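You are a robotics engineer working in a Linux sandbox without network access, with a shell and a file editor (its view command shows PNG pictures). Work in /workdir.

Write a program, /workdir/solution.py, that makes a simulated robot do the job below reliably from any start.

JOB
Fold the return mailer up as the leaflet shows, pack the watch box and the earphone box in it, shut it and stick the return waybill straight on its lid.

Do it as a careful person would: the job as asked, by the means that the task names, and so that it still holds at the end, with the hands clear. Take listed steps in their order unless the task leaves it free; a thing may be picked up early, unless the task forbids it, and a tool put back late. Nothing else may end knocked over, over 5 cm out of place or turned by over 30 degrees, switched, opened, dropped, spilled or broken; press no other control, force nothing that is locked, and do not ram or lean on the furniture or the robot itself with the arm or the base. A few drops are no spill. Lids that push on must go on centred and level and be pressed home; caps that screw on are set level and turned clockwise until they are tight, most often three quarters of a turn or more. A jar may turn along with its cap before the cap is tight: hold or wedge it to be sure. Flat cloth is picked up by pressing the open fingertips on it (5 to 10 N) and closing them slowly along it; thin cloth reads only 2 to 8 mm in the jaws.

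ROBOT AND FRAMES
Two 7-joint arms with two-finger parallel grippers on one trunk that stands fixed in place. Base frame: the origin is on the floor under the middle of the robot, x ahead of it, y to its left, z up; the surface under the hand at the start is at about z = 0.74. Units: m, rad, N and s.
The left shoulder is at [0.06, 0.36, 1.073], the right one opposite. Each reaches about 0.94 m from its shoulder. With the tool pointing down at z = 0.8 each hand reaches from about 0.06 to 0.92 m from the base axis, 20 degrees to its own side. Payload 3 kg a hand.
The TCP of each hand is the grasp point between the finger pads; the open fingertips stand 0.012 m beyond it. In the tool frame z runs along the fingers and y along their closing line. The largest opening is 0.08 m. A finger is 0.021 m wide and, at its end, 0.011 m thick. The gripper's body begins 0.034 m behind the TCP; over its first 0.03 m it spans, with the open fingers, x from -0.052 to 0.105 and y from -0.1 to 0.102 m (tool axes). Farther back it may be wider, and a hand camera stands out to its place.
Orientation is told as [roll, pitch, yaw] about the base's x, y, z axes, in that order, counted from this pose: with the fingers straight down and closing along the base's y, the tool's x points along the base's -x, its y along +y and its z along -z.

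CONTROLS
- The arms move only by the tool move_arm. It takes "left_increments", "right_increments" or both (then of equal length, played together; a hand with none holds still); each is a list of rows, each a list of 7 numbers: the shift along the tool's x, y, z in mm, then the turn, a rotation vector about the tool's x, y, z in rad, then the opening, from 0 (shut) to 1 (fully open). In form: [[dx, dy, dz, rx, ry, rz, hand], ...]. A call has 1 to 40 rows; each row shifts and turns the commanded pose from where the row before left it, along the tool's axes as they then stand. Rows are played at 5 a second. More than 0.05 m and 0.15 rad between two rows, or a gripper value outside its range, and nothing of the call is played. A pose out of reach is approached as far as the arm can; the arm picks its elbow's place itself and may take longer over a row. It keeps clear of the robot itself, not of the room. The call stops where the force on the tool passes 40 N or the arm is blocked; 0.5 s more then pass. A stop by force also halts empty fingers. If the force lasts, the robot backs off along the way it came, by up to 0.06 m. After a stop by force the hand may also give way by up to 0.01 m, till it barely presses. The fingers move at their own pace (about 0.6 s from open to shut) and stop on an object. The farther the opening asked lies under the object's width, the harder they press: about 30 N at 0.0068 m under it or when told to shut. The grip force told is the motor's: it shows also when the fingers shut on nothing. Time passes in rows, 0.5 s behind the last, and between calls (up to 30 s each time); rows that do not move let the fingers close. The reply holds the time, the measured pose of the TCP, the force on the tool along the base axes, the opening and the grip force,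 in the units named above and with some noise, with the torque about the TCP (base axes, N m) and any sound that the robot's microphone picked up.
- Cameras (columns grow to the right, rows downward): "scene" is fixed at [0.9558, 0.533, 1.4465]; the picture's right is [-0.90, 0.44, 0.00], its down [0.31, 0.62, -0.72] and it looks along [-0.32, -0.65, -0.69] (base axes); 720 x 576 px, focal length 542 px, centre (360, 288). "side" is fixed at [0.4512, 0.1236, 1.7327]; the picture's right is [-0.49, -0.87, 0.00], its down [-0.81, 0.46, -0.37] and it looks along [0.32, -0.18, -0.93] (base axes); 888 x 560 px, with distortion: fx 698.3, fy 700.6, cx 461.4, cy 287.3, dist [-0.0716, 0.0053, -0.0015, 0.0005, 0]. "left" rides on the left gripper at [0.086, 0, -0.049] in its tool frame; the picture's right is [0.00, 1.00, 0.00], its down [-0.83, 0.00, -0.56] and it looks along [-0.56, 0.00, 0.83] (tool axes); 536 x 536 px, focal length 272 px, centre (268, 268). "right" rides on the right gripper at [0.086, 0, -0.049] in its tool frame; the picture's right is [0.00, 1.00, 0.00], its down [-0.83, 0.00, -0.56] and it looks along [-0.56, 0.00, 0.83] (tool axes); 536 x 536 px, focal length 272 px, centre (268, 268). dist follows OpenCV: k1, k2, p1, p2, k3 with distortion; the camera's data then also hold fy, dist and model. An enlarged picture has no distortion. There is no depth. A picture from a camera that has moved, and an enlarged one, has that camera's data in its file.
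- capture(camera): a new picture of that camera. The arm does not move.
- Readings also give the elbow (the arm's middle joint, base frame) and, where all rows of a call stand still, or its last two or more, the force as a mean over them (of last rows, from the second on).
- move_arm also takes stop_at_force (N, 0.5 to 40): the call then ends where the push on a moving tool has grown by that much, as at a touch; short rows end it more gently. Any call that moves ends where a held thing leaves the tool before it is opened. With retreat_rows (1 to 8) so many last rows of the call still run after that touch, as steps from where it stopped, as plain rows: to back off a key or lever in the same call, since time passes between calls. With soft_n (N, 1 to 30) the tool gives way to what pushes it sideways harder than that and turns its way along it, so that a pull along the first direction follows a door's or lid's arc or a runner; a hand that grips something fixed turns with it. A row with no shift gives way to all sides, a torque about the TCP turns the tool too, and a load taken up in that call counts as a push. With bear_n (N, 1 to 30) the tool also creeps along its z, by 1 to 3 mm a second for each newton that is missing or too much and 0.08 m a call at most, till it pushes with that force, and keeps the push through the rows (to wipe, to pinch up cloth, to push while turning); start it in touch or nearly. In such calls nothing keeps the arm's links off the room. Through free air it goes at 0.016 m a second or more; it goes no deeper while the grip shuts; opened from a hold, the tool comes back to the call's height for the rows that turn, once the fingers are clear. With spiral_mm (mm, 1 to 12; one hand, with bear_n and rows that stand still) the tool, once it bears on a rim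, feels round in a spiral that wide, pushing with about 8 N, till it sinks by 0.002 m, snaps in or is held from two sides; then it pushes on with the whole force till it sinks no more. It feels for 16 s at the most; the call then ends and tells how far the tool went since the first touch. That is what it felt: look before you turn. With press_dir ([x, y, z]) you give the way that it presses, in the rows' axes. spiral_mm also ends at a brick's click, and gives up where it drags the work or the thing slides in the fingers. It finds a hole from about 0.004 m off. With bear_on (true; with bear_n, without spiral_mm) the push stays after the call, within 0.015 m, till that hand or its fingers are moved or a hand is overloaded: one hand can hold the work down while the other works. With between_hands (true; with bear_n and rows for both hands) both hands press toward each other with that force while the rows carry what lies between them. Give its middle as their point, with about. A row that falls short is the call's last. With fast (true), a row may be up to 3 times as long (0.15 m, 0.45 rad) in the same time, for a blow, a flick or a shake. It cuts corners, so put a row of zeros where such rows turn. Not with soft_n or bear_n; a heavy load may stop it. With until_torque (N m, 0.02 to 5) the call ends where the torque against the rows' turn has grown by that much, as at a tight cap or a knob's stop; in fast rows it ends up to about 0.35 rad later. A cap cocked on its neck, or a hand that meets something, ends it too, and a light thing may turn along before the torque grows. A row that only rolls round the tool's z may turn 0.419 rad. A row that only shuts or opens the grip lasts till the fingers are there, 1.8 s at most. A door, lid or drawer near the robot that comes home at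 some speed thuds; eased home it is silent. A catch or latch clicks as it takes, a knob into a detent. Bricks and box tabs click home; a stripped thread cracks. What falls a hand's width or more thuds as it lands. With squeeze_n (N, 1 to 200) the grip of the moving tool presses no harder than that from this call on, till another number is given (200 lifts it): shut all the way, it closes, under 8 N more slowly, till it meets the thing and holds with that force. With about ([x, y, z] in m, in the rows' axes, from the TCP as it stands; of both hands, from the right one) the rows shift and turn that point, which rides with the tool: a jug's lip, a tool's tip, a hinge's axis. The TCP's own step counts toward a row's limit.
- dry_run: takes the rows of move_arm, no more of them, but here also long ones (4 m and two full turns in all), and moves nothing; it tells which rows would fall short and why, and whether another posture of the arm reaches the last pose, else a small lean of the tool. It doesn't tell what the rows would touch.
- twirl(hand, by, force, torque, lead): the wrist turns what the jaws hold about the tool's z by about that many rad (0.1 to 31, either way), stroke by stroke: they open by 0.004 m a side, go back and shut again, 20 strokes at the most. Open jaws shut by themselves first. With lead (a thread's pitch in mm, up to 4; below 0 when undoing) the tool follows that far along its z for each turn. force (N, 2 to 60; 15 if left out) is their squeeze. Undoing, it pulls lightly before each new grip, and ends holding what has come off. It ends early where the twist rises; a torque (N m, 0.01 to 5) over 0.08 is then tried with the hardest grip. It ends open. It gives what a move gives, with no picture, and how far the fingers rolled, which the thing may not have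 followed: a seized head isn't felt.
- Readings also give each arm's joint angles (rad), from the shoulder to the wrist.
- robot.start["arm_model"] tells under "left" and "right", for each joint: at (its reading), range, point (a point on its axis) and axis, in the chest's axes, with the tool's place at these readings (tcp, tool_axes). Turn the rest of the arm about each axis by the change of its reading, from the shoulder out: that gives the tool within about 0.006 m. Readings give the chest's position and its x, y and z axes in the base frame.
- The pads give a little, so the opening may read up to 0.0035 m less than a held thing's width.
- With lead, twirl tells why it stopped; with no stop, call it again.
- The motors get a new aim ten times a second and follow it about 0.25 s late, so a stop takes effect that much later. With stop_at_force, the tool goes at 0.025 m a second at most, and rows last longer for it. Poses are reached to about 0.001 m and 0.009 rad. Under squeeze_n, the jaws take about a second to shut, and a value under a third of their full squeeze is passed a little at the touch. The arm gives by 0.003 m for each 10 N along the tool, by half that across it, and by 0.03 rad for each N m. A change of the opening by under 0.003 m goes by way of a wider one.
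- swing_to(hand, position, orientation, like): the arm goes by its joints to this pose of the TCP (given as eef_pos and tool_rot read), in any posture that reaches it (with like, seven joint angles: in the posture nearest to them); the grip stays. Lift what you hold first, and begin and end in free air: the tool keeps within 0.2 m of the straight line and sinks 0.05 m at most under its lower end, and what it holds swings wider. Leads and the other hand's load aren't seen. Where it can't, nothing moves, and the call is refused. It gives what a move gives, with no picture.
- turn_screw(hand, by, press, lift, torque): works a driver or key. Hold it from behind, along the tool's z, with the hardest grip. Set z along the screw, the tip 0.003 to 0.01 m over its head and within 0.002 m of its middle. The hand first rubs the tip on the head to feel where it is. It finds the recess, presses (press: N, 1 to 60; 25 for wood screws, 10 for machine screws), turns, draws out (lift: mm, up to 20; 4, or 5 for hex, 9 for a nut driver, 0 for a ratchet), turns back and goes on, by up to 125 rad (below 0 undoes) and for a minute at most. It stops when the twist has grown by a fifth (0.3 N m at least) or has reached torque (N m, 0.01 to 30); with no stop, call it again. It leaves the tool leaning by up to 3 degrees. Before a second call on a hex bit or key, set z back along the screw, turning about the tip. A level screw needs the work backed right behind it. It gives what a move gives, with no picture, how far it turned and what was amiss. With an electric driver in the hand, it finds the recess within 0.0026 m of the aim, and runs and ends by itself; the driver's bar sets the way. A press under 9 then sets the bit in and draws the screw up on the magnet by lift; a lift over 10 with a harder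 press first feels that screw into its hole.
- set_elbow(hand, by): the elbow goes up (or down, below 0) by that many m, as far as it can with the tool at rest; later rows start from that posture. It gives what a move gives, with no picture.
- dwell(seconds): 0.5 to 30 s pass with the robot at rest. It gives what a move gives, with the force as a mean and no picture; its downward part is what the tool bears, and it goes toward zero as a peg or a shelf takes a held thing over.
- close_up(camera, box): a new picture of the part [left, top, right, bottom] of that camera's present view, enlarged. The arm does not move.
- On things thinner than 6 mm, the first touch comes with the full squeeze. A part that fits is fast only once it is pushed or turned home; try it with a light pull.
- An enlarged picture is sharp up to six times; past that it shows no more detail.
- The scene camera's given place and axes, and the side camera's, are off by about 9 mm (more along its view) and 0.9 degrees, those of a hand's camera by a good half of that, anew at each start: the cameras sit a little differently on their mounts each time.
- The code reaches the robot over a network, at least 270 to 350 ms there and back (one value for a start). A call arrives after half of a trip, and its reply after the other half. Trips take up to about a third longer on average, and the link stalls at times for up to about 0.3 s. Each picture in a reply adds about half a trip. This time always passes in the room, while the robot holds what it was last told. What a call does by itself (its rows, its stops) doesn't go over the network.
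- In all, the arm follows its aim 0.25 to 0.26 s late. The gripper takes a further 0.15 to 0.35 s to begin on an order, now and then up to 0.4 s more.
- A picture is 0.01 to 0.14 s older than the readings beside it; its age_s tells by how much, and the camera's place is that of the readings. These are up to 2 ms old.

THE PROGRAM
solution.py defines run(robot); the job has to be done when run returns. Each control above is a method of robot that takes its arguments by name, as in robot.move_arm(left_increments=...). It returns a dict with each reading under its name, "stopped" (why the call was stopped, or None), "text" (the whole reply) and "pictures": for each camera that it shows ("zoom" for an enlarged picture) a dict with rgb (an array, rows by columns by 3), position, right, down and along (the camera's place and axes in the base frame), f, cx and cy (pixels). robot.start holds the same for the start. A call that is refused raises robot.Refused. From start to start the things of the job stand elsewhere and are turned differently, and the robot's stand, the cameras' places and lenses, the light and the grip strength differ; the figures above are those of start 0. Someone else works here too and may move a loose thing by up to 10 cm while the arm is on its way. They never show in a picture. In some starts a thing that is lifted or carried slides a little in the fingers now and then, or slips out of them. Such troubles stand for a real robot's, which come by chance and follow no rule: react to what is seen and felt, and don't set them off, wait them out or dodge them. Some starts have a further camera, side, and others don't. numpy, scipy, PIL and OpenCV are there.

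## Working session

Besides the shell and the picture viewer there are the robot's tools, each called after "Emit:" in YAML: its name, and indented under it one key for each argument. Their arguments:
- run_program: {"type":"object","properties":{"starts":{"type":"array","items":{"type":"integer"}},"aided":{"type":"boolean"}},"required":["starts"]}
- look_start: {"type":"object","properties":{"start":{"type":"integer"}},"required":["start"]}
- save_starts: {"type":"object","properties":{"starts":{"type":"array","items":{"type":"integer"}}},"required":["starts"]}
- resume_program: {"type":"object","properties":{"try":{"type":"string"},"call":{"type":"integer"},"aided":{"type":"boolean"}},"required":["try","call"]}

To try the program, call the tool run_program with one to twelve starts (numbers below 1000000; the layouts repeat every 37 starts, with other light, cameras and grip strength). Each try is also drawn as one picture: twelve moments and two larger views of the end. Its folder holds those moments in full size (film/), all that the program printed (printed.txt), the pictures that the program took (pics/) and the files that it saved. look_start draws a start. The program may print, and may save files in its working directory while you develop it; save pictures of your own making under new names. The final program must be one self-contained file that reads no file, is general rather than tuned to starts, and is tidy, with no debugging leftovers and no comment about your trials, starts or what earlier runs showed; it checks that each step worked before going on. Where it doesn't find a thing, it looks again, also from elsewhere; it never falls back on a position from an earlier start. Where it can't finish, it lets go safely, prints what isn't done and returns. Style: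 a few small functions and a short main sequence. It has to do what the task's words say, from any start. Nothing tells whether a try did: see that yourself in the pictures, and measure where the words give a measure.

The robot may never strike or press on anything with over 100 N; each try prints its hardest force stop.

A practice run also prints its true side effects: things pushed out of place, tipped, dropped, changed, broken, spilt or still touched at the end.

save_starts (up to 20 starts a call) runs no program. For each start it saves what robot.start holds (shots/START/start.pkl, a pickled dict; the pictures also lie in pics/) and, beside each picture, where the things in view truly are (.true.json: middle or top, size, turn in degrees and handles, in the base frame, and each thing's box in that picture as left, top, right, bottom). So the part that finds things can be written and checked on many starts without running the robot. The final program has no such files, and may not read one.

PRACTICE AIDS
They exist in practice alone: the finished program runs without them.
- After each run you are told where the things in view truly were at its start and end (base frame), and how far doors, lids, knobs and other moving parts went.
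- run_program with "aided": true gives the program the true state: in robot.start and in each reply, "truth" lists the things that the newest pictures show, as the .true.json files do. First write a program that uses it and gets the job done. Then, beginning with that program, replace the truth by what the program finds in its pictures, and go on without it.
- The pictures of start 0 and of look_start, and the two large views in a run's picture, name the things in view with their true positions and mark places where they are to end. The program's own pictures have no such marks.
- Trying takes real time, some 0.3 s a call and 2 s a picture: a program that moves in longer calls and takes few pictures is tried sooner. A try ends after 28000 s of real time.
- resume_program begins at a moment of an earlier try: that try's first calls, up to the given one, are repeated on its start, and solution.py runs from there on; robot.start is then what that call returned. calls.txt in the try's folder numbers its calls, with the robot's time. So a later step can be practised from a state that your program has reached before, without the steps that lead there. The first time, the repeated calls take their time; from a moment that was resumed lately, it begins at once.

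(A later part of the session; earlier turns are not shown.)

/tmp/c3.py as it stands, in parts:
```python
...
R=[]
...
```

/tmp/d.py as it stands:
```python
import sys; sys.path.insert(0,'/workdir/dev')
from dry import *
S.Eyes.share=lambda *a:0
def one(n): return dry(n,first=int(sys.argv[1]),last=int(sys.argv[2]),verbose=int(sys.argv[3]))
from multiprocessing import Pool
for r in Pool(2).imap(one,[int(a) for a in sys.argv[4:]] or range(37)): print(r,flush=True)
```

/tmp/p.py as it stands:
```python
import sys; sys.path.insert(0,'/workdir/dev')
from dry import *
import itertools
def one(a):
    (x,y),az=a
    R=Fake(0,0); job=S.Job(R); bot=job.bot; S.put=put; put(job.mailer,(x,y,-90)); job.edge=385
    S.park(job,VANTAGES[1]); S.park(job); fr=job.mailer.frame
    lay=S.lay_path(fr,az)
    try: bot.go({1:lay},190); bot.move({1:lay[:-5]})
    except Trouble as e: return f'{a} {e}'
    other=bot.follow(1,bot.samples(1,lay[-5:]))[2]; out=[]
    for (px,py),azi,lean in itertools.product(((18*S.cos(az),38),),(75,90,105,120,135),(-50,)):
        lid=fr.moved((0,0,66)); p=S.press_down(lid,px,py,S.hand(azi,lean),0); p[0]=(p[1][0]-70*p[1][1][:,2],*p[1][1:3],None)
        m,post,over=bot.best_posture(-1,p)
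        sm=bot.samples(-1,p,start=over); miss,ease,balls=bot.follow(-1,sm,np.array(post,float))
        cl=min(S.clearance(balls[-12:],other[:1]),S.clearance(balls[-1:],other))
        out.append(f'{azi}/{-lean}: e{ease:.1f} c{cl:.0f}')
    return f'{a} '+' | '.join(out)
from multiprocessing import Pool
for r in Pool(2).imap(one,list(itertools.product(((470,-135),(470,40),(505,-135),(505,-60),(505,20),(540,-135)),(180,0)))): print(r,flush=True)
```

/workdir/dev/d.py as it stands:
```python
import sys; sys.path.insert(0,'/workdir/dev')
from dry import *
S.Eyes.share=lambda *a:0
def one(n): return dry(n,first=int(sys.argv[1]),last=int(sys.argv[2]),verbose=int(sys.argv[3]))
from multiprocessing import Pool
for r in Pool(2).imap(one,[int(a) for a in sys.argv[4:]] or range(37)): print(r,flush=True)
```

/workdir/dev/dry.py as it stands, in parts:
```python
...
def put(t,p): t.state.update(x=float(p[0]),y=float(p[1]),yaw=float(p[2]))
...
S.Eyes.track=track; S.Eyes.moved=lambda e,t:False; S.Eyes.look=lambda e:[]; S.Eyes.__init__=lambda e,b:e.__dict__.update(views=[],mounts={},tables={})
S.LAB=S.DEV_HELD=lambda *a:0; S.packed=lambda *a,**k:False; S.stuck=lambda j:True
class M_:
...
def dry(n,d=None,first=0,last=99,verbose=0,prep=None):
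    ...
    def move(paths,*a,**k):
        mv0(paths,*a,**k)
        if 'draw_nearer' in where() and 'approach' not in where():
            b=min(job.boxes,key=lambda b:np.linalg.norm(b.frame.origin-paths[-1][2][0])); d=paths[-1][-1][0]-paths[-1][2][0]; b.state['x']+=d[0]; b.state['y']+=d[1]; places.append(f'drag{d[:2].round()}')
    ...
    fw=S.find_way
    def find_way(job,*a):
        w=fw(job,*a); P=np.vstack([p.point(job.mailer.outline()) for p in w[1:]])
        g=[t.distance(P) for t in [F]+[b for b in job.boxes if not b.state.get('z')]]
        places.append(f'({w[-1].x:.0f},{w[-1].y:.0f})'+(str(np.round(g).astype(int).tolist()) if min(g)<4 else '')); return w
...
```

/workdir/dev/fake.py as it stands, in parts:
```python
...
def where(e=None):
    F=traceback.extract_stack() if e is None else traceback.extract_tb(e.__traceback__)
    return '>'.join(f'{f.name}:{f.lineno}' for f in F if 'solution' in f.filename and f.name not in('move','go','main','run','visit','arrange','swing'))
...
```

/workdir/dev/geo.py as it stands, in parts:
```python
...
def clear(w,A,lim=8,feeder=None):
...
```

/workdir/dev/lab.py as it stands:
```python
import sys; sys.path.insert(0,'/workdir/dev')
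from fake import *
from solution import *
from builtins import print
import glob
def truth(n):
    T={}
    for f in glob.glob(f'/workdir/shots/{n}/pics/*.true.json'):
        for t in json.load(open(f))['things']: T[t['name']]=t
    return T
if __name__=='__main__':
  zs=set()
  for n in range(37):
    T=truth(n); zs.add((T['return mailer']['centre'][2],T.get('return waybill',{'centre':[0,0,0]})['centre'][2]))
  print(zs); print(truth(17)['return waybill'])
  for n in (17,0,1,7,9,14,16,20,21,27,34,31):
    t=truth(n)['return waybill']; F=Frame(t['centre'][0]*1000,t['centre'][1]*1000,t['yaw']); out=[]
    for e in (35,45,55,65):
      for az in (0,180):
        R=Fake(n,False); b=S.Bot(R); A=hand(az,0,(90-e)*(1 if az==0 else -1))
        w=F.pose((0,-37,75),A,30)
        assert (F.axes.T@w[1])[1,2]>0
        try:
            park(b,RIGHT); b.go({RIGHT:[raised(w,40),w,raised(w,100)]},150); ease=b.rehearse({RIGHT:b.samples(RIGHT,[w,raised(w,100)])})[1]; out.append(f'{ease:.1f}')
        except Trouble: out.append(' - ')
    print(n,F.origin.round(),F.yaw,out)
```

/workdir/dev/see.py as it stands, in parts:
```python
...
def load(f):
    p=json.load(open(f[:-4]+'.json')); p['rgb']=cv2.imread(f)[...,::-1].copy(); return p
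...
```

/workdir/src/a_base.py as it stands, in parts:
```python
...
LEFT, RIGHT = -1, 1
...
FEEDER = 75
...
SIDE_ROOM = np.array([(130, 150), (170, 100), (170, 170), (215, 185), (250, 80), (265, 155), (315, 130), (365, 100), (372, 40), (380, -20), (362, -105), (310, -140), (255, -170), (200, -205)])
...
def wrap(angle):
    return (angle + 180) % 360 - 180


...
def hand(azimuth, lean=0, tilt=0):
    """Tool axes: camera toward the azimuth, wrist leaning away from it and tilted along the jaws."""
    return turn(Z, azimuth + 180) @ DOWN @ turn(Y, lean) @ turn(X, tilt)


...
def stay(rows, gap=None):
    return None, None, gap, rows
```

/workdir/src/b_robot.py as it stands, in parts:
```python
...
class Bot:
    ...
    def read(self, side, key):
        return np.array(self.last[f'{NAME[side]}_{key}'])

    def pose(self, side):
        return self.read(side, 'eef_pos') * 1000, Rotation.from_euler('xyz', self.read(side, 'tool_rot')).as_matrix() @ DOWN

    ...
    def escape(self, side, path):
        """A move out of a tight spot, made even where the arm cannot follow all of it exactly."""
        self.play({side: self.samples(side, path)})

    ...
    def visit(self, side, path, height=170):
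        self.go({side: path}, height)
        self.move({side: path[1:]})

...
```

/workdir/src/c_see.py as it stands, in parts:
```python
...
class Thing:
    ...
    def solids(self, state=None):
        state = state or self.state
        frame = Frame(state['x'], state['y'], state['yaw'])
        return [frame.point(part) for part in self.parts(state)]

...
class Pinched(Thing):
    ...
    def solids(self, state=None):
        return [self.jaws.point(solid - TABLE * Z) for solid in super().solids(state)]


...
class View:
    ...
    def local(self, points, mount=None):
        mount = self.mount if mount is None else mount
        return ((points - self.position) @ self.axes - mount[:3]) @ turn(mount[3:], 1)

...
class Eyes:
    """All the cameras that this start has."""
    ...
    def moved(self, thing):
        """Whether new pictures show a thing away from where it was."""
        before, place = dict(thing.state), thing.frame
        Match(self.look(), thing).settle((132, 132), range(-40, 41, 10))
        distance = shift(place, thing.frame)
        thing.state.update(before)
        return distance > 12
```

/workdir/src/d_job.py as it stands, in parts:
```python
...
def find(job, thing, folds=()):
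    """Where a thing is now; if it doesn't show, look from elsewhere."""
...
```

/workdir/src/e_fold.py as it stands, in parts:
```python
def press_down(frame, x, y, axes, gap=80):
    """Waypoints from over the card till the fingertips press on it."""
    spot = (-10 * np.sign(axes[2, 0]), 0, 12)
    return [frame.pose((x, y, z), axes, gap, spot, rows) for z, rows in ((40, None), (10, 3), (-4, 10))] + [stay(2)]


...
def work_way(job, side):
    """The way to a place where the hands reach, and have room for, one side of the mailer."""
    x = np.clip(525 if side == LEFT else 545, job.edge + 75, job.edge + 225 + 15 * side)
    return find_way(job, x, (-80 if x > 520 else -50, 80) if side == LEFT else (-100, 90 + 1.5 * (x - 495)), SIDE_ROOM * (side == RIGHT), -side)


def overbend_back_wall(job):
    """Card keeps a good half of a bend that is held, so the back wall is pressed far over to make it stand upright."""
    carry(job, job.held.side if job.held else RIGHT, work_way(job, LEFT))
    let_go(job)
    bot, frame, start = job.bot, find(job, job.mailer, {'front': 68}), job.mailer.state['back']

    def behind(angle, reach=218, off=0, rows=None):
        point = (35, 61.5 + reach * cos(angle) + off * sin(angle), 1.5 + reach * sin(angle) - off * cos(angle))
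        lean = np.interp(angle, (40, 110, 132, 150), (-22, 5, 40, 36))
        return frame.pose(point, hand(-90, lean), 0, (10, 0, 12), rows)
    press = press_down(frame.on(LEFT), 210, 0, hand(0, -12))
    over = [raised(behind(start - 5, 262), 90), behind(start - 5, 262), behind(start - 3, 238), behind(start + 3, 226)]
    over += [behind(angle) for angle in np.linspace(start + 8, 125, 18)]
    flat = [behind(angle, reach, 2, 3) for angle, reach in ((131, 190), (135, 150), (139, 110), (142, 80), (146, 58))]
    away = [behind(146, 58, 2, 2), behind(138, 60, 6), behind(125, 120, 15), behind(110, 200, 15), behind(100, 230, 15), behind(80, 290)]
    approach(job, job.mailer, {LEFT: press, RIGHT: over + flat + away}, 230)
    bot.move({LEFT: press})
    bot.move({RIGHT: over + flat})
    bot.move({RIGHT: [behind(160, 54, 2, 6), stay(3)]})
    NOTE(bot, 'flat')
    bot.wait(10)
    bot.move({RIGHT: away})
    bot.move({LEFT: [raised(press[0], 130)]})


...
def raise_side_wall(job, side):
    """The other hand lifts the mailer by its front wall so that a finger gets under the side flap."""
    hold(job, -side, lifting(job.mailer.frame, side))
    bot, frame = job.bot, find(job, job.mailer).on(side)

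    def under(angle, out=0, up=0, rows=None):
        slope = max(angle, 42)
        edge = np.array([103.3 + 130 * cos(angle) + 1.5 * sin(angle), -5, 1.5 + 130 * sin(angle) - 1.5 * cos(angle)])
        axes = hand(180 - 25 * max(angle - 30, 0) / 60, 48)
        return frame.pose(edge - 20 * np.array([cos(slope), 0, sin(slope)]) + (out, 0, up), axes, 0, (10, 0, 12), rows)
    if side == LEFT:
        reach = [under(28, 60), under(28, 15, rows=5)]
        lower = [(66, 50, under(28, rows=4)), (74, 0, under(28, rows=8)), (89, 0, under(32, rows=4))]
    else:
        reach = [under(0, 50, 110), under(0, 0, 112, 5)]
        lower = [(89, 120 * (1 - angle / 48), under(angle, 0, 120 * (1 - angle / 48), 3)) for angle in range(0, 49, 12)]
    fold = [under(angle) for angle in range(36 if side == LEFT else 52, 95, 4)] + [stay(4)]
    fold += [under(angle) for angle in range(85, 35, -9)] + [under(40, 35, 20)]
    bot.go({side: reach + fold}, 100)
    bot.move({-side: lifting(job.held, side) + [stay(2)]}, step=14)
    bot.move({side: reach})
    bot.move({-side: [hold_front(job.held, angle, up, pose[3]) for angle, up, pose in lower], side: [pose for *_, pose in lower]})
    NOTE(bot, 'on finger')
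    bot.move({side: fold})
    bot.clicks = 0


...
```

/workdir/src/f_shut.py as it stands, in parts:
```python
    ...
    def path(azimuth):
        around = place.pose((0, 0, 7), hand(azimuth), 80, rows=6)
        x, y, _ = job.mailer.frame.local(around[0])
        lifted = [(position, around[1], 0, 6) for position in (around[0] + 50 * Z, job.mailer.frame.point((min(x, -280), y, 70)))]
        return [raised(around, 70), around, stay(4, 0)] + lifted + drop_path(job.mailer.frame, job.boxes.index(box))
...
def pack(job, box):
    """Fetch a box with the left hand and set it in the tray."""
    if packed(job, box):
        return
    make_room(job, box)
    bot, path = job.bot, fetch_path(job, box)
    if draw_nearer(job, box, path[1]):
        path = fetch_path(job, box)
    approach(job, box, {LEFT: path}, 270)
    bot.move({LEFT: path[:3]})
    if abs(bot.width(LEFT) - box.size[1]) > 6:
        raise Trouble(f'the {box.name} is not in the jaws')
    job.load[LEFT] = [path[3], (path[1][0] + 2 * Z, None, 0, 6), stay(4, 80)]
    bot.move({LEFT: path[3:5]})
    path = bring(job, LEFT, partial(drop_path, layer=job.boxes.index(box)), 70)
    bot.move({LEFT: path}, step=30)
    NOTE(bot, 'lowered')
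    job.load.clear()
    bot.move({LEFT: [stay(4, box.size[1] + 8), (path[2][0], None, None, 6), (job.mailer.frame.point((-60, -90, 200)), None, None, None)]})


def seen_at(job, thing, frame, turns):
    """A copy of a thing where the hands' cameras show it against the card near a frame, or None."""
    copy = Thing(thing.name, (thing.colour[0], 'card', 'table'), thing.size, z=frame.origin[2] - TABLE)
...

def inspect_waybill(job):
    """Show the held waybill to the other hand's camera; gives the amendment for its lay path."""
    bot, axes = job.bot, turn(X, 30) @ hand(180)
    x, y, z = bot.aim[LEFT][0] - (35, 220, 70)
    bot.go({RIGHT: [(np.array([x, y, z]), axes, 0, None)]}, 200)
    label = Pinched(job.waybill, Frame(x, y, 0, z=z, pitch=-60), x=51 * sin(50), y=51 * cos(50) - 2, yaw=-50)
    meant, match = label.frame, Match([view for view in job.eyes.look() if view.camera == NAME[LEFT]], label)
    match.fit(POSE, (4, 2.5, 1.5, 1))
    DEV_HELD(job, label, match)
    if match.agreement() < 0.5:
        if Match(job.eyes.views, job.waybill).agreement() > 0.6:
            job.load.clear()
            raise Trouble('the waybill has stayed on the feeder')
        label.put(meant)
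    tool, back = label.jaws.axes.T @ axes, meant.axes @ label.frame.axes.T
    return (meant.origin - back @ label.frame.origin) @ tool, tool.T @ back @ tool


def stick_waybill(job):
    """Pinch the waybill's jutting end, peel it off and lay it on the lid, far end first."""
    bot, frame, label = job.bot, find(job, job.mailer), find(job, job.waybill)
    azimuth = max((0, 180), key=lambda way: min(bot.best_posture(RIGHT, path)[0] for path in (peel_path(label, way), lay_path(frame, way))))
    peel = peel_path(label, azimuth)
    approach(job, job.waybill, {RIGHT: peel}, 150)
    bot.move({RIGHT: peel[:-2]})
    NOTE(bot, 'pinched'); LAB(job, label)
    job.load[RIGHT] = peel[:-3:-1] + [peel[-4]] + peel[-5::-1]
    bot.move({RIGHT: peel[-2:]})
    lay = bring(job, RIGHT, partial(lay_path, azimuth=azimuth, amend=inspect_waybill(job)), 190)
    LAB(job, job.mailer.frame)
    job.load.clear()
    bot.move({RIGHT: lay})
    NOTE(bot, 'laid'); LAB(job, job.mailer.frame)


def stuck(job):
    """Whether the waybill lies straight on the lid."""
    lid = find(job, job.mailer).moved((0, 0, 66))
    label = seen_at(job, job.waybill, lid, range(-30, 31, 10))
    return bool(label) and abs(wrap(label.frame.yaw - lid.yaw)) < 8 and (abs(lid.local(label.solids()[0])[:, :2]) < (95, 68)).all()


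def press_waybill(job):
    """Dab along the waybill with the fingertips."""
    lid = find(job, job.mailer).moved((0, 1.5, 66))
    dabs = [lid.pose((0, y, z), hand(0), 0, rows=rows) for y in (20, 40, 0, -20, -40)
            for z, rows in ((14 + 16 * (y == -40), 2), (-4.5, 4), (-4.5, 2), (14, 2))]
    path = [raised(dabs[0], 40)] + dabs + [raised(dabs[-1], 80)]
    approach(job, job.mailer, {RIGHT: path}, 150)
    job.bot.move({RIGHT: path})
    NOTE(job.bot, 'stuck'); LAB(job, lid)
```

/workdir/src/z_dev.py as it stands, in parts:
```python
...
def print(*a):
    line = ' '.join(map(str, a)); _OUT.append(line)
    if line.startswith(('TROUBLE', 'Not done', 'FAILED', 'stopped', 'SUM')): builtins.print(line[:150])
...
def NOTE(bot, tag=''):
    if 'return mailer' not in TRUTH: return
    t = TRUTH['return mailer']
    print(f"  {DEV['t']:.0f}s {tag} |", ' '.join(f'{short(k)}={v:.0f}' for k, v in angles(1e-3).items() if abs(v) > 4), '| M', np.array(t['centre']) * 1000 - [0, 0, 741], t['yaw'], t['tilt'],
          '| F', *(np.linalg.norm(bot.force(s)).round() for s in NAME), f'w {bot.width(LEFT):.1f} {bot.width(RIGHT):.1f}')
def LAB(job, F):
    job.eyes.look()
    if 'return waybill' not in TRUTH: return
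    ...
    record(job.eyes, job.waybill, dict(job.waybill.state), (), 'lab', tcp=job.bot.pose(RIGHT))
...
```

```bash
cd /workdir; python3 - <<'E'
import sys; sys.path.insert(0,'/workdir/dev'); from sub import *
sub('f_shut.py',
'''def inspect_waybill(job):''','''def pin_path(frame, azimuth):
    """The left hand's way to press on the waybill's far end, leaning clear of the right hand."""
    gap = 80 * (azimuth == 0)
    over, down = (frame.pose((-18, 38, z), hand(125, -50), gap, (10, -0.56 * gap, 12), 8) for z in (76, 61))
    return [(over[0] - 80 * over[1][:, 2], over[1], gap, None), over, down, stay(3)]


def inspect_waybill(job):''',
'''    """Pinch the waybill's jutting end, peel it off and lay it on the lid, far end first."""
    bot, frame, label = job.bot, find(job, job.mailer), find(job, job.waybill)
''','''    """Pinch the waybill's jutting end, peel it off and lay it on the lid, far end first. The other hand pins it while the glued finger slides out."""
    if on_lid(job):
        return
    bot, frame, label = job.bot, job.mailer.frame, find(job, job.waybill)
''',
'''    bot.move({RIGHT: lay})
    NOTE(bot, 'laid'); LAB(job, job.mailer.frame)
''','''    bot.move({RIGHT: lay[:-4]})
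    pin = pin_path(job.mailer.frame, azimuth)
    with suppress(Trouble):
        bot.visit(LEFT, pin, 150)
    NOTE(bot, 'pinned'); LAB(job, job.mailer.frame)
    bot.escape(RIGHT, lay[-4:])
    bot.escape(LEFT, [(bot.aim[LEFT][0] + 100 * Z, None, None, 8)])
    NOTE(bot, 'laid'); LAB(job, job.mailer.frame)
''')
cut('f_shut.py',"def stuck(job):","def press_waybill(job):",'''def on_lid(job):
    return seen_at(job, job.waybill, find(job, job.mailer).moved((0, 0, 66)), range(-30, 31, 10))


def stuck(job):
    """Whether the waybill lies straight on the lid."""
    label, lid = on_lid(job), job.mailer.frame
    return bool(label) and abs(wrap(label.frame.yaw - lid.yaw)) < 8 and (abs(lid.local(label.solids()[0])[:, :2]) < (95, 68)).all()


''')
s=open('/tmp/p.py').read()
s=s.replace("lid=fr.moved((0,0,66)); p=S.press_down(lid,px,py,S.hand(azi,lean),0); p[0]=(p[1][0]-70*p[1][1][:,2],*p[1][1:3],None)","p=S.pin_path(fr,az)").replace("(75,90,105,120,135)","(125,)").replace("out.append(f'{azi}","R.worst[:]=[9,999]; bot.visit(-1,p,150); bot.escape(1,lay[-4:]); bot.escape(-1,[(bot.aim[-1][0]+100*S.Z,None,None,8)]); out.append(f'{np.round(R.worst,2)} {R.wcl} {azi}")
open('/tmp/p.py','w').write(s)
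E
sed -i 's/S.stuck=lambda j:True/S.stuck=lambda j:True; S.on_lid=lambda j:S.find(j,j.mailer) and None/; s/def find_way(job,\*a):/def find_way(job,*a):/' dev/dry.py; ./mk troubles=6 >/dev/null; python3 /tmp/p.py; grep -n "worst" dev/lab.py | cut -c1-200
```

```text
multiprocessing.pool.RemoteTraceback: 
"""
Traceback (most recent call last):
  File "/tmp/p.py", line 17, in one
    R.worst[:]=[9,999]; bot.visit(-1,p,150); bot.escape(1,lay[-4:]); bot.escape(-1,[(bot.aim[-1][0]+100*S.Z,None,None,8)]); out.append(f'{np.round(R.worst,2)} {R.wcl} {azi}/{-lean}: e{ease:.1f} c{cl:.0f}')
    ~~~~~~~^^^
TypeError: 'tuple' object does not support item assignment
"""

The above exception was the direct cause of the following exception:

Traceback (most recent call last):
  File "/tmp/p.py", line 20, in <module>
    for r in Pool(2).imap(one,list(itertools.product(((470,-135),(470,40),(505,-135),(505,-60),(505,20),(540,-135)),(180,0)))): print(r,flush=True)
             ~~~~~~~~~~~~^^^^^^^^^^^^^^^^^^^^^^^^^^^^^^^^^^^^^^^^^^^^^^^^^^^^^^^^^^^^^^^^^^^^^^^^^^^^^^^^^^^^^^^^^^^^^^^^^^^^^
TypeError: 'tuple' object does not support item assignment
```

```bash
cd /workdir; sed -i 's/R.worst\[:\]=\[9,999\]/R.worst=(9,999)/' /tmp/p.py; python3 /tmp/p.py 2>&1 | tail -20
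```

```text
  File "/workdir/solution.py", line 364, in go
    self.leap(side, path)
    ~~~~~~~~~^^^^^^^^^^^^
  File "/workdir/solution.py", line 347, in leap
    self.move({side: path[:1]})
    ~~~~~~~~~^^^^^^^^^^^^^^^^^^
  File "/workdir/solution.py", line 250, in move
    raise Trouble('the arms cannot make this move')
solution.Trouble: the arms cannot make this move
"""

The above exception was the direct cause of the following exception:

Traceback (most recent call last):
  File "/tmp/p.py", line 20, in <module>
    for r in Pool(2).imap(one,list(itertools.product(((470,-135),(470,40),(505,-135),(505,-60),(505,20),(540,-135)),(180,0)))): print(r,flush=True)
             ~~~~~~~~~~~~^^^^^^^^^^^^^^^^^^^^^^^^^^^^^^^^^^^^^^^^^^^^^^^^^^^^^^^^^^^^^^^^^^^^^^^^^^^^^^^^^^^^^^^^^^^^^^^^^^^^^
solution.Trouble: the arms cannot make this move
```

```bash
cd /workdir; python3 - <<'E'
import sys; sys.path.insert(0,'/workdir/dev'); from sub import *
sub('f_shut.py',
'''    over, down = (frame.pose((-18, 38, z), hand(125, -50), gap, (10, -0.56 * gap, 12), 8) for z in (76, 61))
    return [(over[0] - 80 * over[1][:, 2], over[1], gap, None), over, down, stay(3)]
''','''    return [frame.pose(point, hand(125, -50), gap, (10, -0.56 * gap, 12), 8) for point in ((-190, 95, 130), (-18, 38, 76), (-18, 38, 61))] + [stay(3)]
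''',"bot.escape(LEFT, [(bot.aim[LEFT][0] + 100 * Z, None, None, 8)])","bot.escape(LEFT, [(bot.aim[LEFT][0] + up * Z + left * Y, None, None, 4) for up, left in ((20, 0), (100, 100))])")
s=open('/tmp/p.py').read()
s=s.replace("R.worst=(9,999); bot.visit(-1,p,150); bot.escape(1,lay[-4:]); bot.escape(-1,[(bot.aim[-1][0]+100*S.Z,None,None,8)]); out","R.worst=(9,999)\n        try: bot.visit(-1,p,150); bot.escape(1,lay[-4:]); bot.escape(-1,[(bot.aim[-1][0]+up*S.Z+left*S.Y,None,None,4) for up,left in ((20,0),(100,100))])\n        except Trouble as e: out.append(str(e)+where(e))\n        out")
open('/tmp/p.py','w').write(s)
E
./mk troubles=6 >/dev/null; python3 /tmp/p.py 2>&1 | tail -20
```

```text
((470, -135), 180) [ 0.1 47.8] ('escape:255>play:268>call:207', ['finger', 'finger']) 125/50: e1.0 c48
((470, -135), 0) [ 0.6 36.4] ('play:268>call:207', ['body', 'body']) 125/50: e0.8 c36
((470, 40), 180) [ 0.  47.8] ('escape:255>play:268>call:207', ['finger', 'finger']) 125/50: e1.0 c48
((470, 40), 0) [ 0.6 28.7] ('escape:255>play:268>call:207', ['elbow', 'wrist']) 125/50: e1.0 c36
((505, -135), 180) [ 0.2 47.8] ('escape:255>play:268>call:207', ['finger', 'finger']) 125/50: e1.0 c48
((505, -135), 0) [ 0.6 36.4] ('play:268>call:207', ['body', 'body']) 125/50: e0.6 c30
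((505, -60), 180) [ 0.3 47.8] ('escape:255>play:268>call:207', ['finger', 'finger']) 125/50: e1.0 c48
((505, -60), 0) [ 0.7 36.4] ('play:268>call:207', ['body', 'body']) 125/50: e1.0 c36
((505, 20), 180) [ 0.1 47.8] ('escape:255>play:268>call:207', ['finger', 'finger']) 125/50: e1.0 c48
((505, 20), 0) [ 0.7 20.9] ('escape:255>play:268>call:207', ['elbow', 'wrist']) 125/50: e1.0 c23
((540, -135), 180) [ 0.3 47.8] ('escape:255>play:268>call:207', ['finger', 'finger']) 125/50: e0.8 c48
((540, -135), 0) [ 0.  -6.8] ('escape:255>play:268>call:207', ['elbow', 'neck']) 125/50: e-0.4 c-3
```

```bash
cd /workdir; python3 - <<'E'
import sys; sys.path.insert(0,'/workdir/dev'); from sub import *
sub('f_shut.py',
'''    if on_lid(job):
        return
    bot, frame, label = job.bot, job.mailer.frame, find(job, job.waybill)
''','''    if job.waybill.state['z'] != FEEDER:
        return
    bot, frame, label = job.bot, find(job, job.mailer), find(job, job.waybill)
''','''    job.load.clear()
    bot.move({RIGHT: lay[:-4]})
    pin = pin_path(job.mailer.frame, azimuth)
    with suppress(Trouble):
        bot.visit(LEFT, pin, 150)
''','''    bot.move({RIGHT: lay[:-4]})
    job.load.clear()
    job.waybill.state['z'] = 66
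    with suppress(Trouble):
        bot.visit(LEFT, pin_path(job.mailer.frame, azimuth), 150)
''')
cut('f_shut.py',"def on_lid(job):","def press_waybill(job):",'''def stuck(job):
    """Whether the waybill lies straight on the lid."""
    lid = find(job, job.mailer).moved((0, 0, 66))
    label = seen_at(job, job.waybill, lid, range(-30, 31, 10))
    return bool(label) and abs(wrap(label.frame.yaw - lid.yaw)) < 8 and (abs(lid.local(label.solids()[0])[:, :2]) < (95, 68)).all()


''')
E
./mk troubles=6 >/dev/null; timeout 570 python3 dev/d.py 1 99 0 35 6 34 2 4 8 10 13 15 16 18 19 22 24 25 27 28 29 2>&1 | cut -c1-330
```

```text
35 E435 983s [0.21, 26.09]   (525,-130)[66, 28, -10] s-<35++19><35++15> (525,-130)[94, 130, -10] (555,-90)[94, 99, -18] (555,-90)[85, 46, -18] (545,-30) (505,-110) (505,-130)
     raising the front wall: watch box 0 finger [553.  92. 757.   8.]
     raising the back wall: watch box -21 finger [510. 112. 746.   8.]
6 E385 1014s [0.13, 28.85]   (475,-130)[37, -1, 46] s-<35++15><35-+15> (475,-130)[33, -1, 54] (525,-120)[32, -18, 30] (545,-80)[52, 51, -14] (545,-80)[63, 111, -14] (545,-10) (505,-140) drag[-53.  27.] (505,-130)
34 E285 1130s [0.11, 33.13]   (375,-30) s-<80+-100><35++48> (375,-30) (445,-30) (495,0)[35, 52, -12] (495,0)[42, 106, -12] (525,40) (470,-70) drag[-41.  10.] (470,-80)
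     locking the right wall: feeder 3 corner
2 E285 1113s [0.08, 15.9]  ('stick_waybill:1337>bring:748>play:268>call:207', ['wristB', 'neck']) (375,0) s-<80+-100><35-+39> (375,0) (445,0) (495,10) (525,-10) (470,-40)
     folding the right ears: feeder -20 corner
     locking the right wall: feeder 3 corner
4 E385 1040s [0.16, 30.98]   (475,40) s-<35++15><35++15> (475,40) (525,40) (545,30) (505,0)
     folding the right ears: feeder -36 finger
     raising the right wall: feeder -15 block
     locking the right wall: feeder -15 corner
8 E385 1016s [0.24, 33.13]   (475,-60) s-<35++15><35++15> (475,-60) (525,-60) (525,-40)[64, 53, 3] (525,-40)[74, 108, 3] (545,40) (505,-100)
10 E385 993s [0.18, 33.13]   (475,-40) s+<35++15><35++15> (475,-40) (525,-40) (525,-30) (545,70) (505,-80)
13 E335 1033s [0.13, 33.13]   (425,-30) s-<35++15><35-+15> (425,-30) (495,-30) (525,-20) (545,70) (505,-90)
15 E335 1094s [0.13, 33.13]   (425,10) s+<35++15><35++15> (425,10) (495,10)[48, -18, 18] (525,30) (545,30) (505,-60) (505,-10)
     creasing the back wall: earphone box -2 cam [700. 118. 767.  22.]
     folding the right ears: feeder -16 block
16 E385 1021s [0.16, 33.13]   (475,-10)[24, 92, -7] s-<35++15><35++15> (475,-10)[24, 94, -7] (525,-10) (545,-20) (505,-40) (505,-50)
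     folding the right ears: feeder -32 finger
     raising the right wall: feeder -15 block
     locking the right wall: feeder -15 corner
18 E385 993s [0.23, 33.13]   (475,-40) s-<35++15><35++15> (475,-40) (525,-40) (525,-30) (545,70) (505,-60) (505,-70)
19 E435 999s [0.24, 33.13]   (525,-40) s-<35++15><35++36> (525,-40) (545,70) (505,-80)
22 E435 1040s [0.09, 33.13]   (525,0) s-<35++15><35++15> (525,0) (525,-10) (545,70) (505,-10) (505,-30)
24 E435 1018s [0.24, 33.13]   (525,20) s+<35-+15><35++15> (525,20) (545,20) (505,-10)
     folding the right ears: feeder -24 finger
     raising the right wall: feeder -8 block
     locking the right wall: feeder -8 corner
25 E335 1042s [0.17, 33.13]   (425,-60) s-<35++15><35++15> (425,-60) (495,-60) (525,-30) (525,-10) (545,70) (505,-110) (505,-80)
27 E335 1022s [0.14, 33.13]   (425,-50) s-<35++15><80-+60> (425,-50) (495,-50) (525,-40) (545,50) (505,-90)
28 E335 1076s [0.13, 33.13]   (425,-10) s+<35++15><35++15> (425,-10) (495,-10) (525,-10) (545,-40) (505,-40) drag[-25.   2.] (505,-50)
     folding the right ears: feeder -26 finger
     raising the right wall: feeder -15 block
     locking the right wall: feeder -15 corner
29 E435 951s [0.23, 31.49]   (525,-70) (525,-40)[99, 71, -5] (525,-40)[99, 123, -5] (545,10) (505,-80) (505,-90)
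```

```bash
cd /workdir; python3 - <<'E'
import sys; sys.path.insert(0,'/workdir/dev'); from sub import *
cut('e_fold.py',"    x = np.clip(525 if side == LEFT","def overbend_back_wall",'''    if side == LEFT:
        x = np.clip(525, job.edge + 75, job.edge + 210)
        return find_way(job, x, (-80 if x > 520 else -50, 80), holder=RIGHT)
    x = np.clip(545, job.edge + 75, job.edge + 240)
    return find_way(job, x, (-100, 90 + 1.5 * (x - 495)), SIDE_ROOM)


''')
E
sed -i 's/def find_way(job,\*a):/def find_way(job,*a,**k):/; s/w=fw(job,\*a);/w=fw(job,*a,**k);/' dev/dry.py
./mk troubles=6 >/dev/null; timeout 570 python3 dev/d.py 1 99 0 4 16 24 28 15 2 30 32 33 36 3 20 2>&1 | cut -c1-330
```

```text
4 E385 1060s [0.16, 22.94]   (475,40) s-<35++15><35++15> (475,40) (525,40) (545,160) (505,20) (505,0)
16 E385 1041s [0.16, 33.13]   (475,-10)[24, 92, -7] s-<35++15><35++15> (475,-10)[24, 94, -7] (525,-10) (545,130) (505,10) (505,-50)
24 E435 1046s [0.24, 33.13]   (525,20) s+<35-+15><35++15> (525,20) (545,160) (505,20) (505,-10)
28 E335 1102s [0.13, 33.13]   (425,-10) s+<35++15><35++15> (425,-10) (495,-10) (525,-10) (545,110) (505,-10) drag[-25.   2.] (505,-50)
15 E335 1091s [0.13, 33.13]   (425,10) s+<35++15><35++15> (425,10) (495,10)[48, -18, 18] (525,30) (545,160) (505,-60) (505,-10)
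     creasing the back wall: earphone box -2 cam [700. 118. 767.  22.]
2 E285 1208s [0.08, 15.81]  ('stick_waybill:1340>bring:748>play:268>call:207', ['wristB', 'neck']) (375,0) s-<80+-100><35-+39> (375,0) (445,0) (495,10) (525,110) (470,-10) (470,-30)
30 E335 1023s [0.2, 33.13]   (425,-80) s-<35+-55><35++15> (425,-80) (495,-80) (525,-40)[48, 25, -17] (525,-40)[53, 40, -17] (545,60) (505,-100)
32 E285 1063s [0.03, 33.13] ('press_waybill:1362>find:730>park:720>leap:344>escape:255>play:268>call:207', (0.03, 'r4'))  (375,-70) s-<35+-55><35-+15> (375,-70) (445,-70) (495,0) (495,10) (525,40) (470,-100) (470,-130)
33 E335 1052s [0.13, 32.09]   (425,10) s+<35++15><35++15> (425,10) (495,10) (525,20) (545,160)[41, 32, -4] (505,0)
36 E335 1070s [0.23, 33.13]   (425,-90) s-<35++15><35-+15> (425,-90) (495,-80) (525,-40)[57, 67, -12] (525,-40)[79, 129, -12] (545,20) (505,-110) drag[-60.  19.] (505,-110)
3 E385 998s [0.2, 22.51]   (475,60) s+<35++15><35++15> (475,60) (525,60) (545,160) (505,20) (505,10)
20 E335 1023s [0.07, 22.7]   (425,50) s+<35++15><35++15> (425,50) (495,50) (525,50) (545,160)[37, -7, 55] (505,-10)
     creasing the back wall: earphone box -5 corner [610. 246. 757.   5.]
```

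```bash
cd /workdir; python3 dev/d.py 17 99 1 2 2>&1 | cut -c1-250 | tail -30; sed -n 1,60p dev/lab.py | cut -c1-200 | grep -n "verbose" 
```

```text
2 E285 21s [0.57, 130.41]   
```

```bash
cd /workdir; cat > /tmp/p3.py <<'E'
import sys; sys.path.insert(0,'/workdir/dev')
from dry import *
S.Eyes.share=lambda *a:0
def one(a):
    n,x,y=a
    return dry(n,first=16,last=17,prep=lambda job:put(job.mailer,(x,y,-90)))
from multiprocessing import Pool
for r in Pool(2).imap(one,[(2,470,-30),(2,470,40),(20,505,-10),(7,505,-135),(5,505,-60),(27,505,-90),(13,505,-90),(34,470,-80),(32,470,-130),(10,505,-80)]): print(r,flush=True)
E
python3 /tmp/p3.py | cut -c1-250;  python3 - <<'E'
import sys; sys.path.insert(0,'/workdir/dev'); from sub import *
sub('f_shut.py',"        label.put(meant)\n","        label.put(meant)\n    bot.move({RIGHT: [(np.array([x + 30, y - 110, z]), None, None, None)]})\n")
E
./mk troubles=6 >/dev/null;python3 /tmp/p3.py | cut -c1-250
```

```text
2 E285 91s [0.12, 47.84]   
2 E285 112s [0.0, 9.62] ('stick_waybill:1348>escape:255>play:268>call:207', (0.0, 'r5')) ('stick_waybill:1340>bring:748>play:268>call:207', ['wristB', 'neck']) 
20 E335 113s [0.07, 17.96]  ('stick_waybill:1340>bring:748>play:268>call:207', ['wristB', 'neck']) 
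7 E335 72s [0.24, 36.27]   
5 E285 95s [0.05, 47.84] ('stick_waybill:1340>inspect_waybill:1314>play:268>call:207', (0.05, 'r4'))  
27 E335 75s [0.25, 47.84]   
13 E335 76s [0.25, 47.84]   
34 E285 100s [0.11, 36.43]   
32 E285 102s [0.04, 47.84] ('press_waybill:1362>find:730>park:720>leap:344>escape:255>play:268>call:207', (0.04, 'r4'))  
10 E385 76s [0.26, 47.84]   
2 E285 95s [0.12, 47.84]   
2 E285 113s [0.0, 46.54] ('stick_waybill:1349>escape:255>play:268>call:207', (0.0, 'r5'))  
20 E335 117s [0.07, 47.84]   
7 E335 74s [0.24, 36.27]   
5 E285 96s [0.05, 47.84] ('stick_waybill:1341>inspect_waybill:1314>play:268>call:207', (0.05, 'r4'))  
27 E335 77s [0.25, 47.84]   
13 E335 77s [0.25, 47.84]   
34 E285 102s [0.11, 36.43]   
32 E285 103s [0.04, 47.84] ('press_waybill:1363>find:730>park:720>leap:344>escape:255>play:268>call:207', (0.04, 'r4'))  
10 E385 77s [0.26, 47.84]   
```

```bash
cd /workdir; ./mk troubles=6; cp -r src bak/src_071
```

```text
(no output)
```

Emit:
run_program:
  starts: [4,8,15,16,24,28,30,32,36,71,43,72]
  aided: true

```text
start 4: the program ran to its end; ended at 1217 s after 486 calls; force stops 0; side effects: none; picture: runs/071_start4/film.png
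truly, at the start (base frame, m): return mailer middle [0.499, 0.021, 0.741], turned -70.0 degrees; watch box middle [0.459, 0.367, 0.749], turned -58.0 degrees; return mailer inside top [0.503, 0.022, 0.743], turned -70.0 degrees; earphone box middle [0.705, 0.338, 0.749], turned 96.0 degrees; return waybill middle [0.476, -0.28, 0.815], turned -89.0 degrees; return mailer right wall top middle [0.557, -0.139, 0.741], turned to 0.0 degrees (shut 90.0, open 0.0); return mailer right outer wall middle [0.545, -0.106, 0.741], turned to 0.0 degrees (shut 90.0, open 0.0); return mailer right inner wall middle [0.568, -0.171, 0.741], turned to 0.0 degrees (shut 90.0, open 0.0); label feeder middle [0.508, -0.279, 0.777], turned -89.0 degrees; return mailer right front ear middle [0.456, -0.13, 0.741], turned to -0.0 degrees (shut 90.0, open 0.0); return mailer right back ear middle [0.629, -0.068, 0.741], turned to 0.0 degrees (shut 90.0, open 0.0); return mailer left inner wall middle [0.431, 0.213, 0.741], turned to 0.0 degrees (shut 90.0, open 0.0); return mailer left wall top middle [0.442, 0.181, 0.741], turned to 0.0 degrees (shut 90.0, open 0.0); return mailer left outer wall middle [0.454, 0.148, 0.741], turned to 0.0 degrees (shut 90.0, open 0.0); return mailer left back ear middle [0.543, 0.172, 0.741], turned to 0.0 degrees (shut 90.0, open 0.0); return mailer front wall middle [0.412, -0.011, 0.741], turned to 0.0 degrees (shut 90.0, open 0.0)
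truly, at the end (base frame, m): return mailer middle [0.506, 0.001, 0.741], turned -89.0 degrees; return waybill middle [0.51, 0.003, 0.804], turned -86.0 degrees; label feeder middle [0.508, -0.279, 0.777], turned -89.0 degrees; barrel plug middle [0.634, -0.41, 0.746], turned -90.0 degrees; lock lead middle [0.519, -0.434, 0.743]; return mailer left wall top middle [0.504, 0.101, 0.805], turned to 79.9 degrees (shut 90.0, open 0.0); return mailer right wall top middle [0.507, -0.099, 0.805], turned to 81.0 degrees (shut 90.0, open 0.0); barrel plug middle [0.634, -0.457, 0.746], turned -90.0 degrees; return mailer left outer wall middle [0.504, 0.104, 0.773], turned to 89.6 degrees (shut 90.0, open 0.0); return mailer right outer wall middle [0.507, -0.103, 0.773], turned to 89.6 degrees (shut 90.0, open 0.0); return mailer left inner wall middle [0.504, 0.097, 0.775], turned to 99.3 degrees (shut 90.0, open 0.0); return mailer right inner wall middle [0.507, -0.096, 0.775], turned to 98.3 degrees (shut 90.0, open 0.0); return mailer left lid wing middle [0.506, 0.088, 0.779], turned to 102.7 degrees (shut 90.0, open 0.0); barrel plug middle [0.634, -0.506, 0.746], turned -90.0 degrees; barrel plug middle [0.634, -0.553, 0.746], turned -90.0 degrees; return mailer lid middle [0.507, 0.001, 0.802], turned to 91.8 degrees (shut 90.0, open 0.0)
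truly, parts that move: return mailer right wall top turns from 90 (shut) to 0 (open) degrees: 0 at the start, 0 to 92.6 on the way, 81 at the end; return mailer right outer wall turns from 90 (shut) to 0 (open) degrees: 0 at the start, 0 to 90.4 on the way, 89.6 at the end; return mailer right inner wall turns from 90 (shut) to 0 (open) degrees: 0 at the start, 0 to 105.1 on the way, 98.3 at the end; return mailer right front ear turns from 90 (shut) to 0 (open) degrees: -0 at the start, -0 to 90 on the way, 89.6 at the end; return mailer right back ear turns from 90 (shut) to 0 (open) degrees: 0 at the start, -19.4 to 155.3 on the way, 89.5 at the end; return mailer left inner wall turns from 90 (shut) to 0 (open) degrees: 0 at the start, 0 to 110.8 on the way, 99.3 at the end; return mailer left wall top turns from 90 (shut) to 0 (open) degrees: 0 at the start, -0.3 to 93.8 on the way, 79.9 at the end; return mailer left outer wall turns from 90 (shut) to 0 (open) degrees: 0 at the start, -1 to 90.3 on the way, 89.6 at the end

start 8: the program ran to its end; ended at 1142 s after 476 calls; force stops 0; side effects: none; picture: runs/071_start8/film.png
truly, at the start (base frame, m): return mailer middle [0.493, -0.069, 0.741], turned -84.0 degrees; watch box middle [0.542, 0.225, 0.749], turned 176.0 degrees; return mailer inside top [0.497, -0.068, 0.743], turned -84.0 degrees; earphone box middle [0.746, 0.151, 0.749], turned -129.0 degrees; return waybill middle [0.499, -0.422, 0.815], turned -123.0 degrees; label feeder middle [0.526, -0.439, 0.777], turned -123.0 degrees; return mailer left inner wall middle [0.471, 0.134, 0.741], turned to 0.0 degrees (shut 90.0, open 0.0); return mailer right inner wall middle [0.515, -0.271, 0.741], turned to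 0.0 degrees (shut 90.0, open 0.0); return mailer left wall top middle [0.475, 0.1, 0.741], turned to 0.0 degrees (shut 90.0, open 0.0); return mailer right wall top middle [0.511, -0.237, 0.741], turned to 0.0 degrees (shut 90.0, open 0.0); return mailer left back ear middle [0.57, 0.068, 0.741], turned to 0.0 degrees (shut 90.0, open 0.0); return mailer left outer wall middle [0.478, 0.066, 0.741], turned to 0.0 degrees (shut 90.0, open 0.0); return mailer right outer wall middle [0.507, -0.203, 0.741], turned to 0.0 degrees (shut 90.0, open 0.0); return mailer right back ear middle [0.598, -0.185, 0.741], turned to 0.0 degrees (shut 90.0, open 0.0); return mailer left lid wing middle [0.665, 0.066, 0.741], turned to 0.0 degrees (shut 90.0, open 0.0); return mailer right front ear middle [0.415, -0.205, 0.741], turned to -0.0 degrees (shut 90.0, open 0.0)
truly, at the end (base frame, m): return waybill middle [0.509, -0.096, 0.804], turned -88.0 degrees; label feeder middle [0.526, -0.439, 0.777], turned -123.0 degrees; return mailer left wall top middle [0.506, 0.001, 0.805], turned to 81.4 degrees (shut 90.0, open 0.0); return mailer right wall top middle [0.503, -0.199, 0.805], turned to 81.3 degrees (shut 90.0, open 0.0); barrel plug middle [0.634, -0.56, 0.746], turned -90.0 degrees; lock lead middle [0.518, -0.584, 0.743]; return mailer left outer wall middle [0.506, 0.004, 0.773], turned to 89.6 degrees (shut 90.0, open 0.0); return mailer right outer wall middle [0.503, -0.203, 0.773], turned to 89.6 degrees (shut 90.0, open 0.0); return mailer left inner wall middle [0.506, -0.003, 0.775], turned to 97.9 degrees (shut 90.0, open 0.0); return mailer right lid wing middle [0.504, -0.191, 0.779], turned to 89.3 degrees (shut 90.0, open 0.0); return mailer right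 inner wall middle [0.503, -0.195, 0.775], turned to 98.0 degrees (shut 90.0, open 0.0); barrel plug middle [0.634, -0.607, 0.746], turned -90.0 degrees; barrel plug middle [0.634, -0.656, 0.746], turned -90.0 degrees; lock lead middle [0.518, -0.68, 0.743]; return mailer lid middle [0.506, -0.099, 0.802], turned to 91.8 degrees (shut 90.0, open 0.0); return mailer back wall middle [0.566, -0.1, 0.773], turned to 90.4 degrees (shut 90.0, open 0.0)
truly, parts that move: return mailer left inner wall turns from 90 (shut) to 0 (open) degrees: 0 at the start, 0 to 110.5 on the way, 97.9 at the end; return mailer right inner wall turns from 90 (shut) to 0 (open) degrees: 0 at the start, 0 to 107.2 on the way, 98 at the end; return mailer left wall top turns from 90 (shut) to 0 (open) degrees: 0 at the start, -0.3 to 96.3 on the way, 81.4 at the end; return mailer right wall top turns from 90 (shut) to 0 (open) degrees: 0 at the start, 0 to 94.2 on the way, 81.3 at the end; return mailer left back ear turns from 90 (shut) to 0 (open) degrees: 0 at the start, -19.4 to 148.9 on the way, 89.6 at the end; return mailer left outer wall turns from 90 (shut) to 0 (open) degrees: 0 at the start, -1.8 to 90 on the way, 89.6 at the end; return mailer right outer wall turns from 90 (shut) to 0 (open) degrees: 0 at the start, 0 to 90.4 on the way, 89.6 at the end; return mailer right back ear turns from 90 (shut) to 0 (open) degrees: 0 at the start, -19.4 to 155.8 on the way, 89.6 at the end

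start 15: the program ran to its end; ended at 1266 s after 517 calls; force stops 0; side effects: none; picture: runs/071_start15/film.png
truly, at the start (base frame, m): return mailer middle [0.48, 0.016, 0.741], turned -106.0 degrees; watch box middle [0.405, 0.319, 0.749], turned -52.0 degrees; return mailer inside top [0.483, 0.015, 0.743], turned -106.0 degrees; earphone box middle [0.705, 0.181, 0.749], turned 102.0 degrees; return waybill middle [0.607, -0.296, 0.815], turned -107.0 degrees; label feeder middle [0.638, -0.306, 0.777], turned -107.0 degrees; return mailer right back ear middle [0.534, -0.131, 0.741], turned to 0.0 degrees (shut 90.0, open 0.0); return mailer right lid wing middle [0.627, -0.144, 0.741], turned to 0.0 degrees (shut 90.0, open 0.0); return mailer right wall top middle [0.434, -0.147, 0.741], turned to 0.0 degrees (shut 90.0, open 0.0); return mailer left inner wall middle [0.534, 0.213, 0.741], turned to 0.0 degrees (shut 90.0, open 0.0); return mailer right inner wall middle [0.425, -0.18, 0.741], turned to 0.0 degrees (shut 90.0, open 0.0); return mailer right outer wall middle [0.443, -0.114, 0.741], turned to 0.0 degrees (shut 90.0, open 0.0); return mailer left wall top middle [0.525, 0.18, 0.741], turned to 0.0 degrees (shut 90.0, open 0.0); return mailer left outer wall middle [0.516, 0.147, 0.741], turned to 0.0 degrees (shut 90.0, open 0.0); return mailer left front ear middle [0.425, 0.164, 0.741], turned to -0.0 degrees (shut 90.0, open 0.0); return mailer lid middle [0.657, -0.033, 0.741], turned to -0.0 degrees (shut 90.0, open 0.0)
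truly, at the end (base frame, m): return waybill middle [0.506, -0.007, 0.804], turned -88.0 degrees; label feeder middle [0.638, -0.306, 0.777], turned -107.0 degrees; barrel plug middle [0.584, -0.46, 0.746], turned -90.0 degrees; return mailer left wall top middle [0.506, 0.09, 0.805], turned to 82.7 degrees (shut 90.0, open 0.0); return mailer right wall top middle [0.506, -0.111, 0.805], turned to 81.2 degrees (shut 90.0, open 0.0); lock lead middle [0.469, -0.484, 0.743]; barrel plug middle [0.584, -0.507, 0.746], turned -90.0 degrees; return mailer left outer wall middle [0.506, 0.093, 0.773], turned to 89.6 degrees (shut 90.0, open 0.0); return mailer right outer wall middle [0.506, -0.114, 0.773], turned to 89.6 degrees (shut 90.0, open 0.0); return mailer left inner wall middle [0.506, 0.086, 0.774], turned to 96.6 degrees (shut 90.0, open 0.0); return mailer right inner wall middle [0.506, -0.107, 0.775], turned to 98.1 degrees (shut 90.0, open 0.0); return mailer left lid wing middle [0.507, 0.076, 0.779], turned to 102.7 degrees (shut 90.0, open 0.0); barrel plug middle [0.584, -0.556, 0.746], turned -90.0 degrees; lock lead middle [0.469, -0.58, 0.743]; barrel plug middle [0.584, -0.603, 0.746], turned -90.0 degrees; return mailer lid middle [0.507, -0.011, 0.802], turned to 91.2 degrees (shut 90.0, open 0.0)
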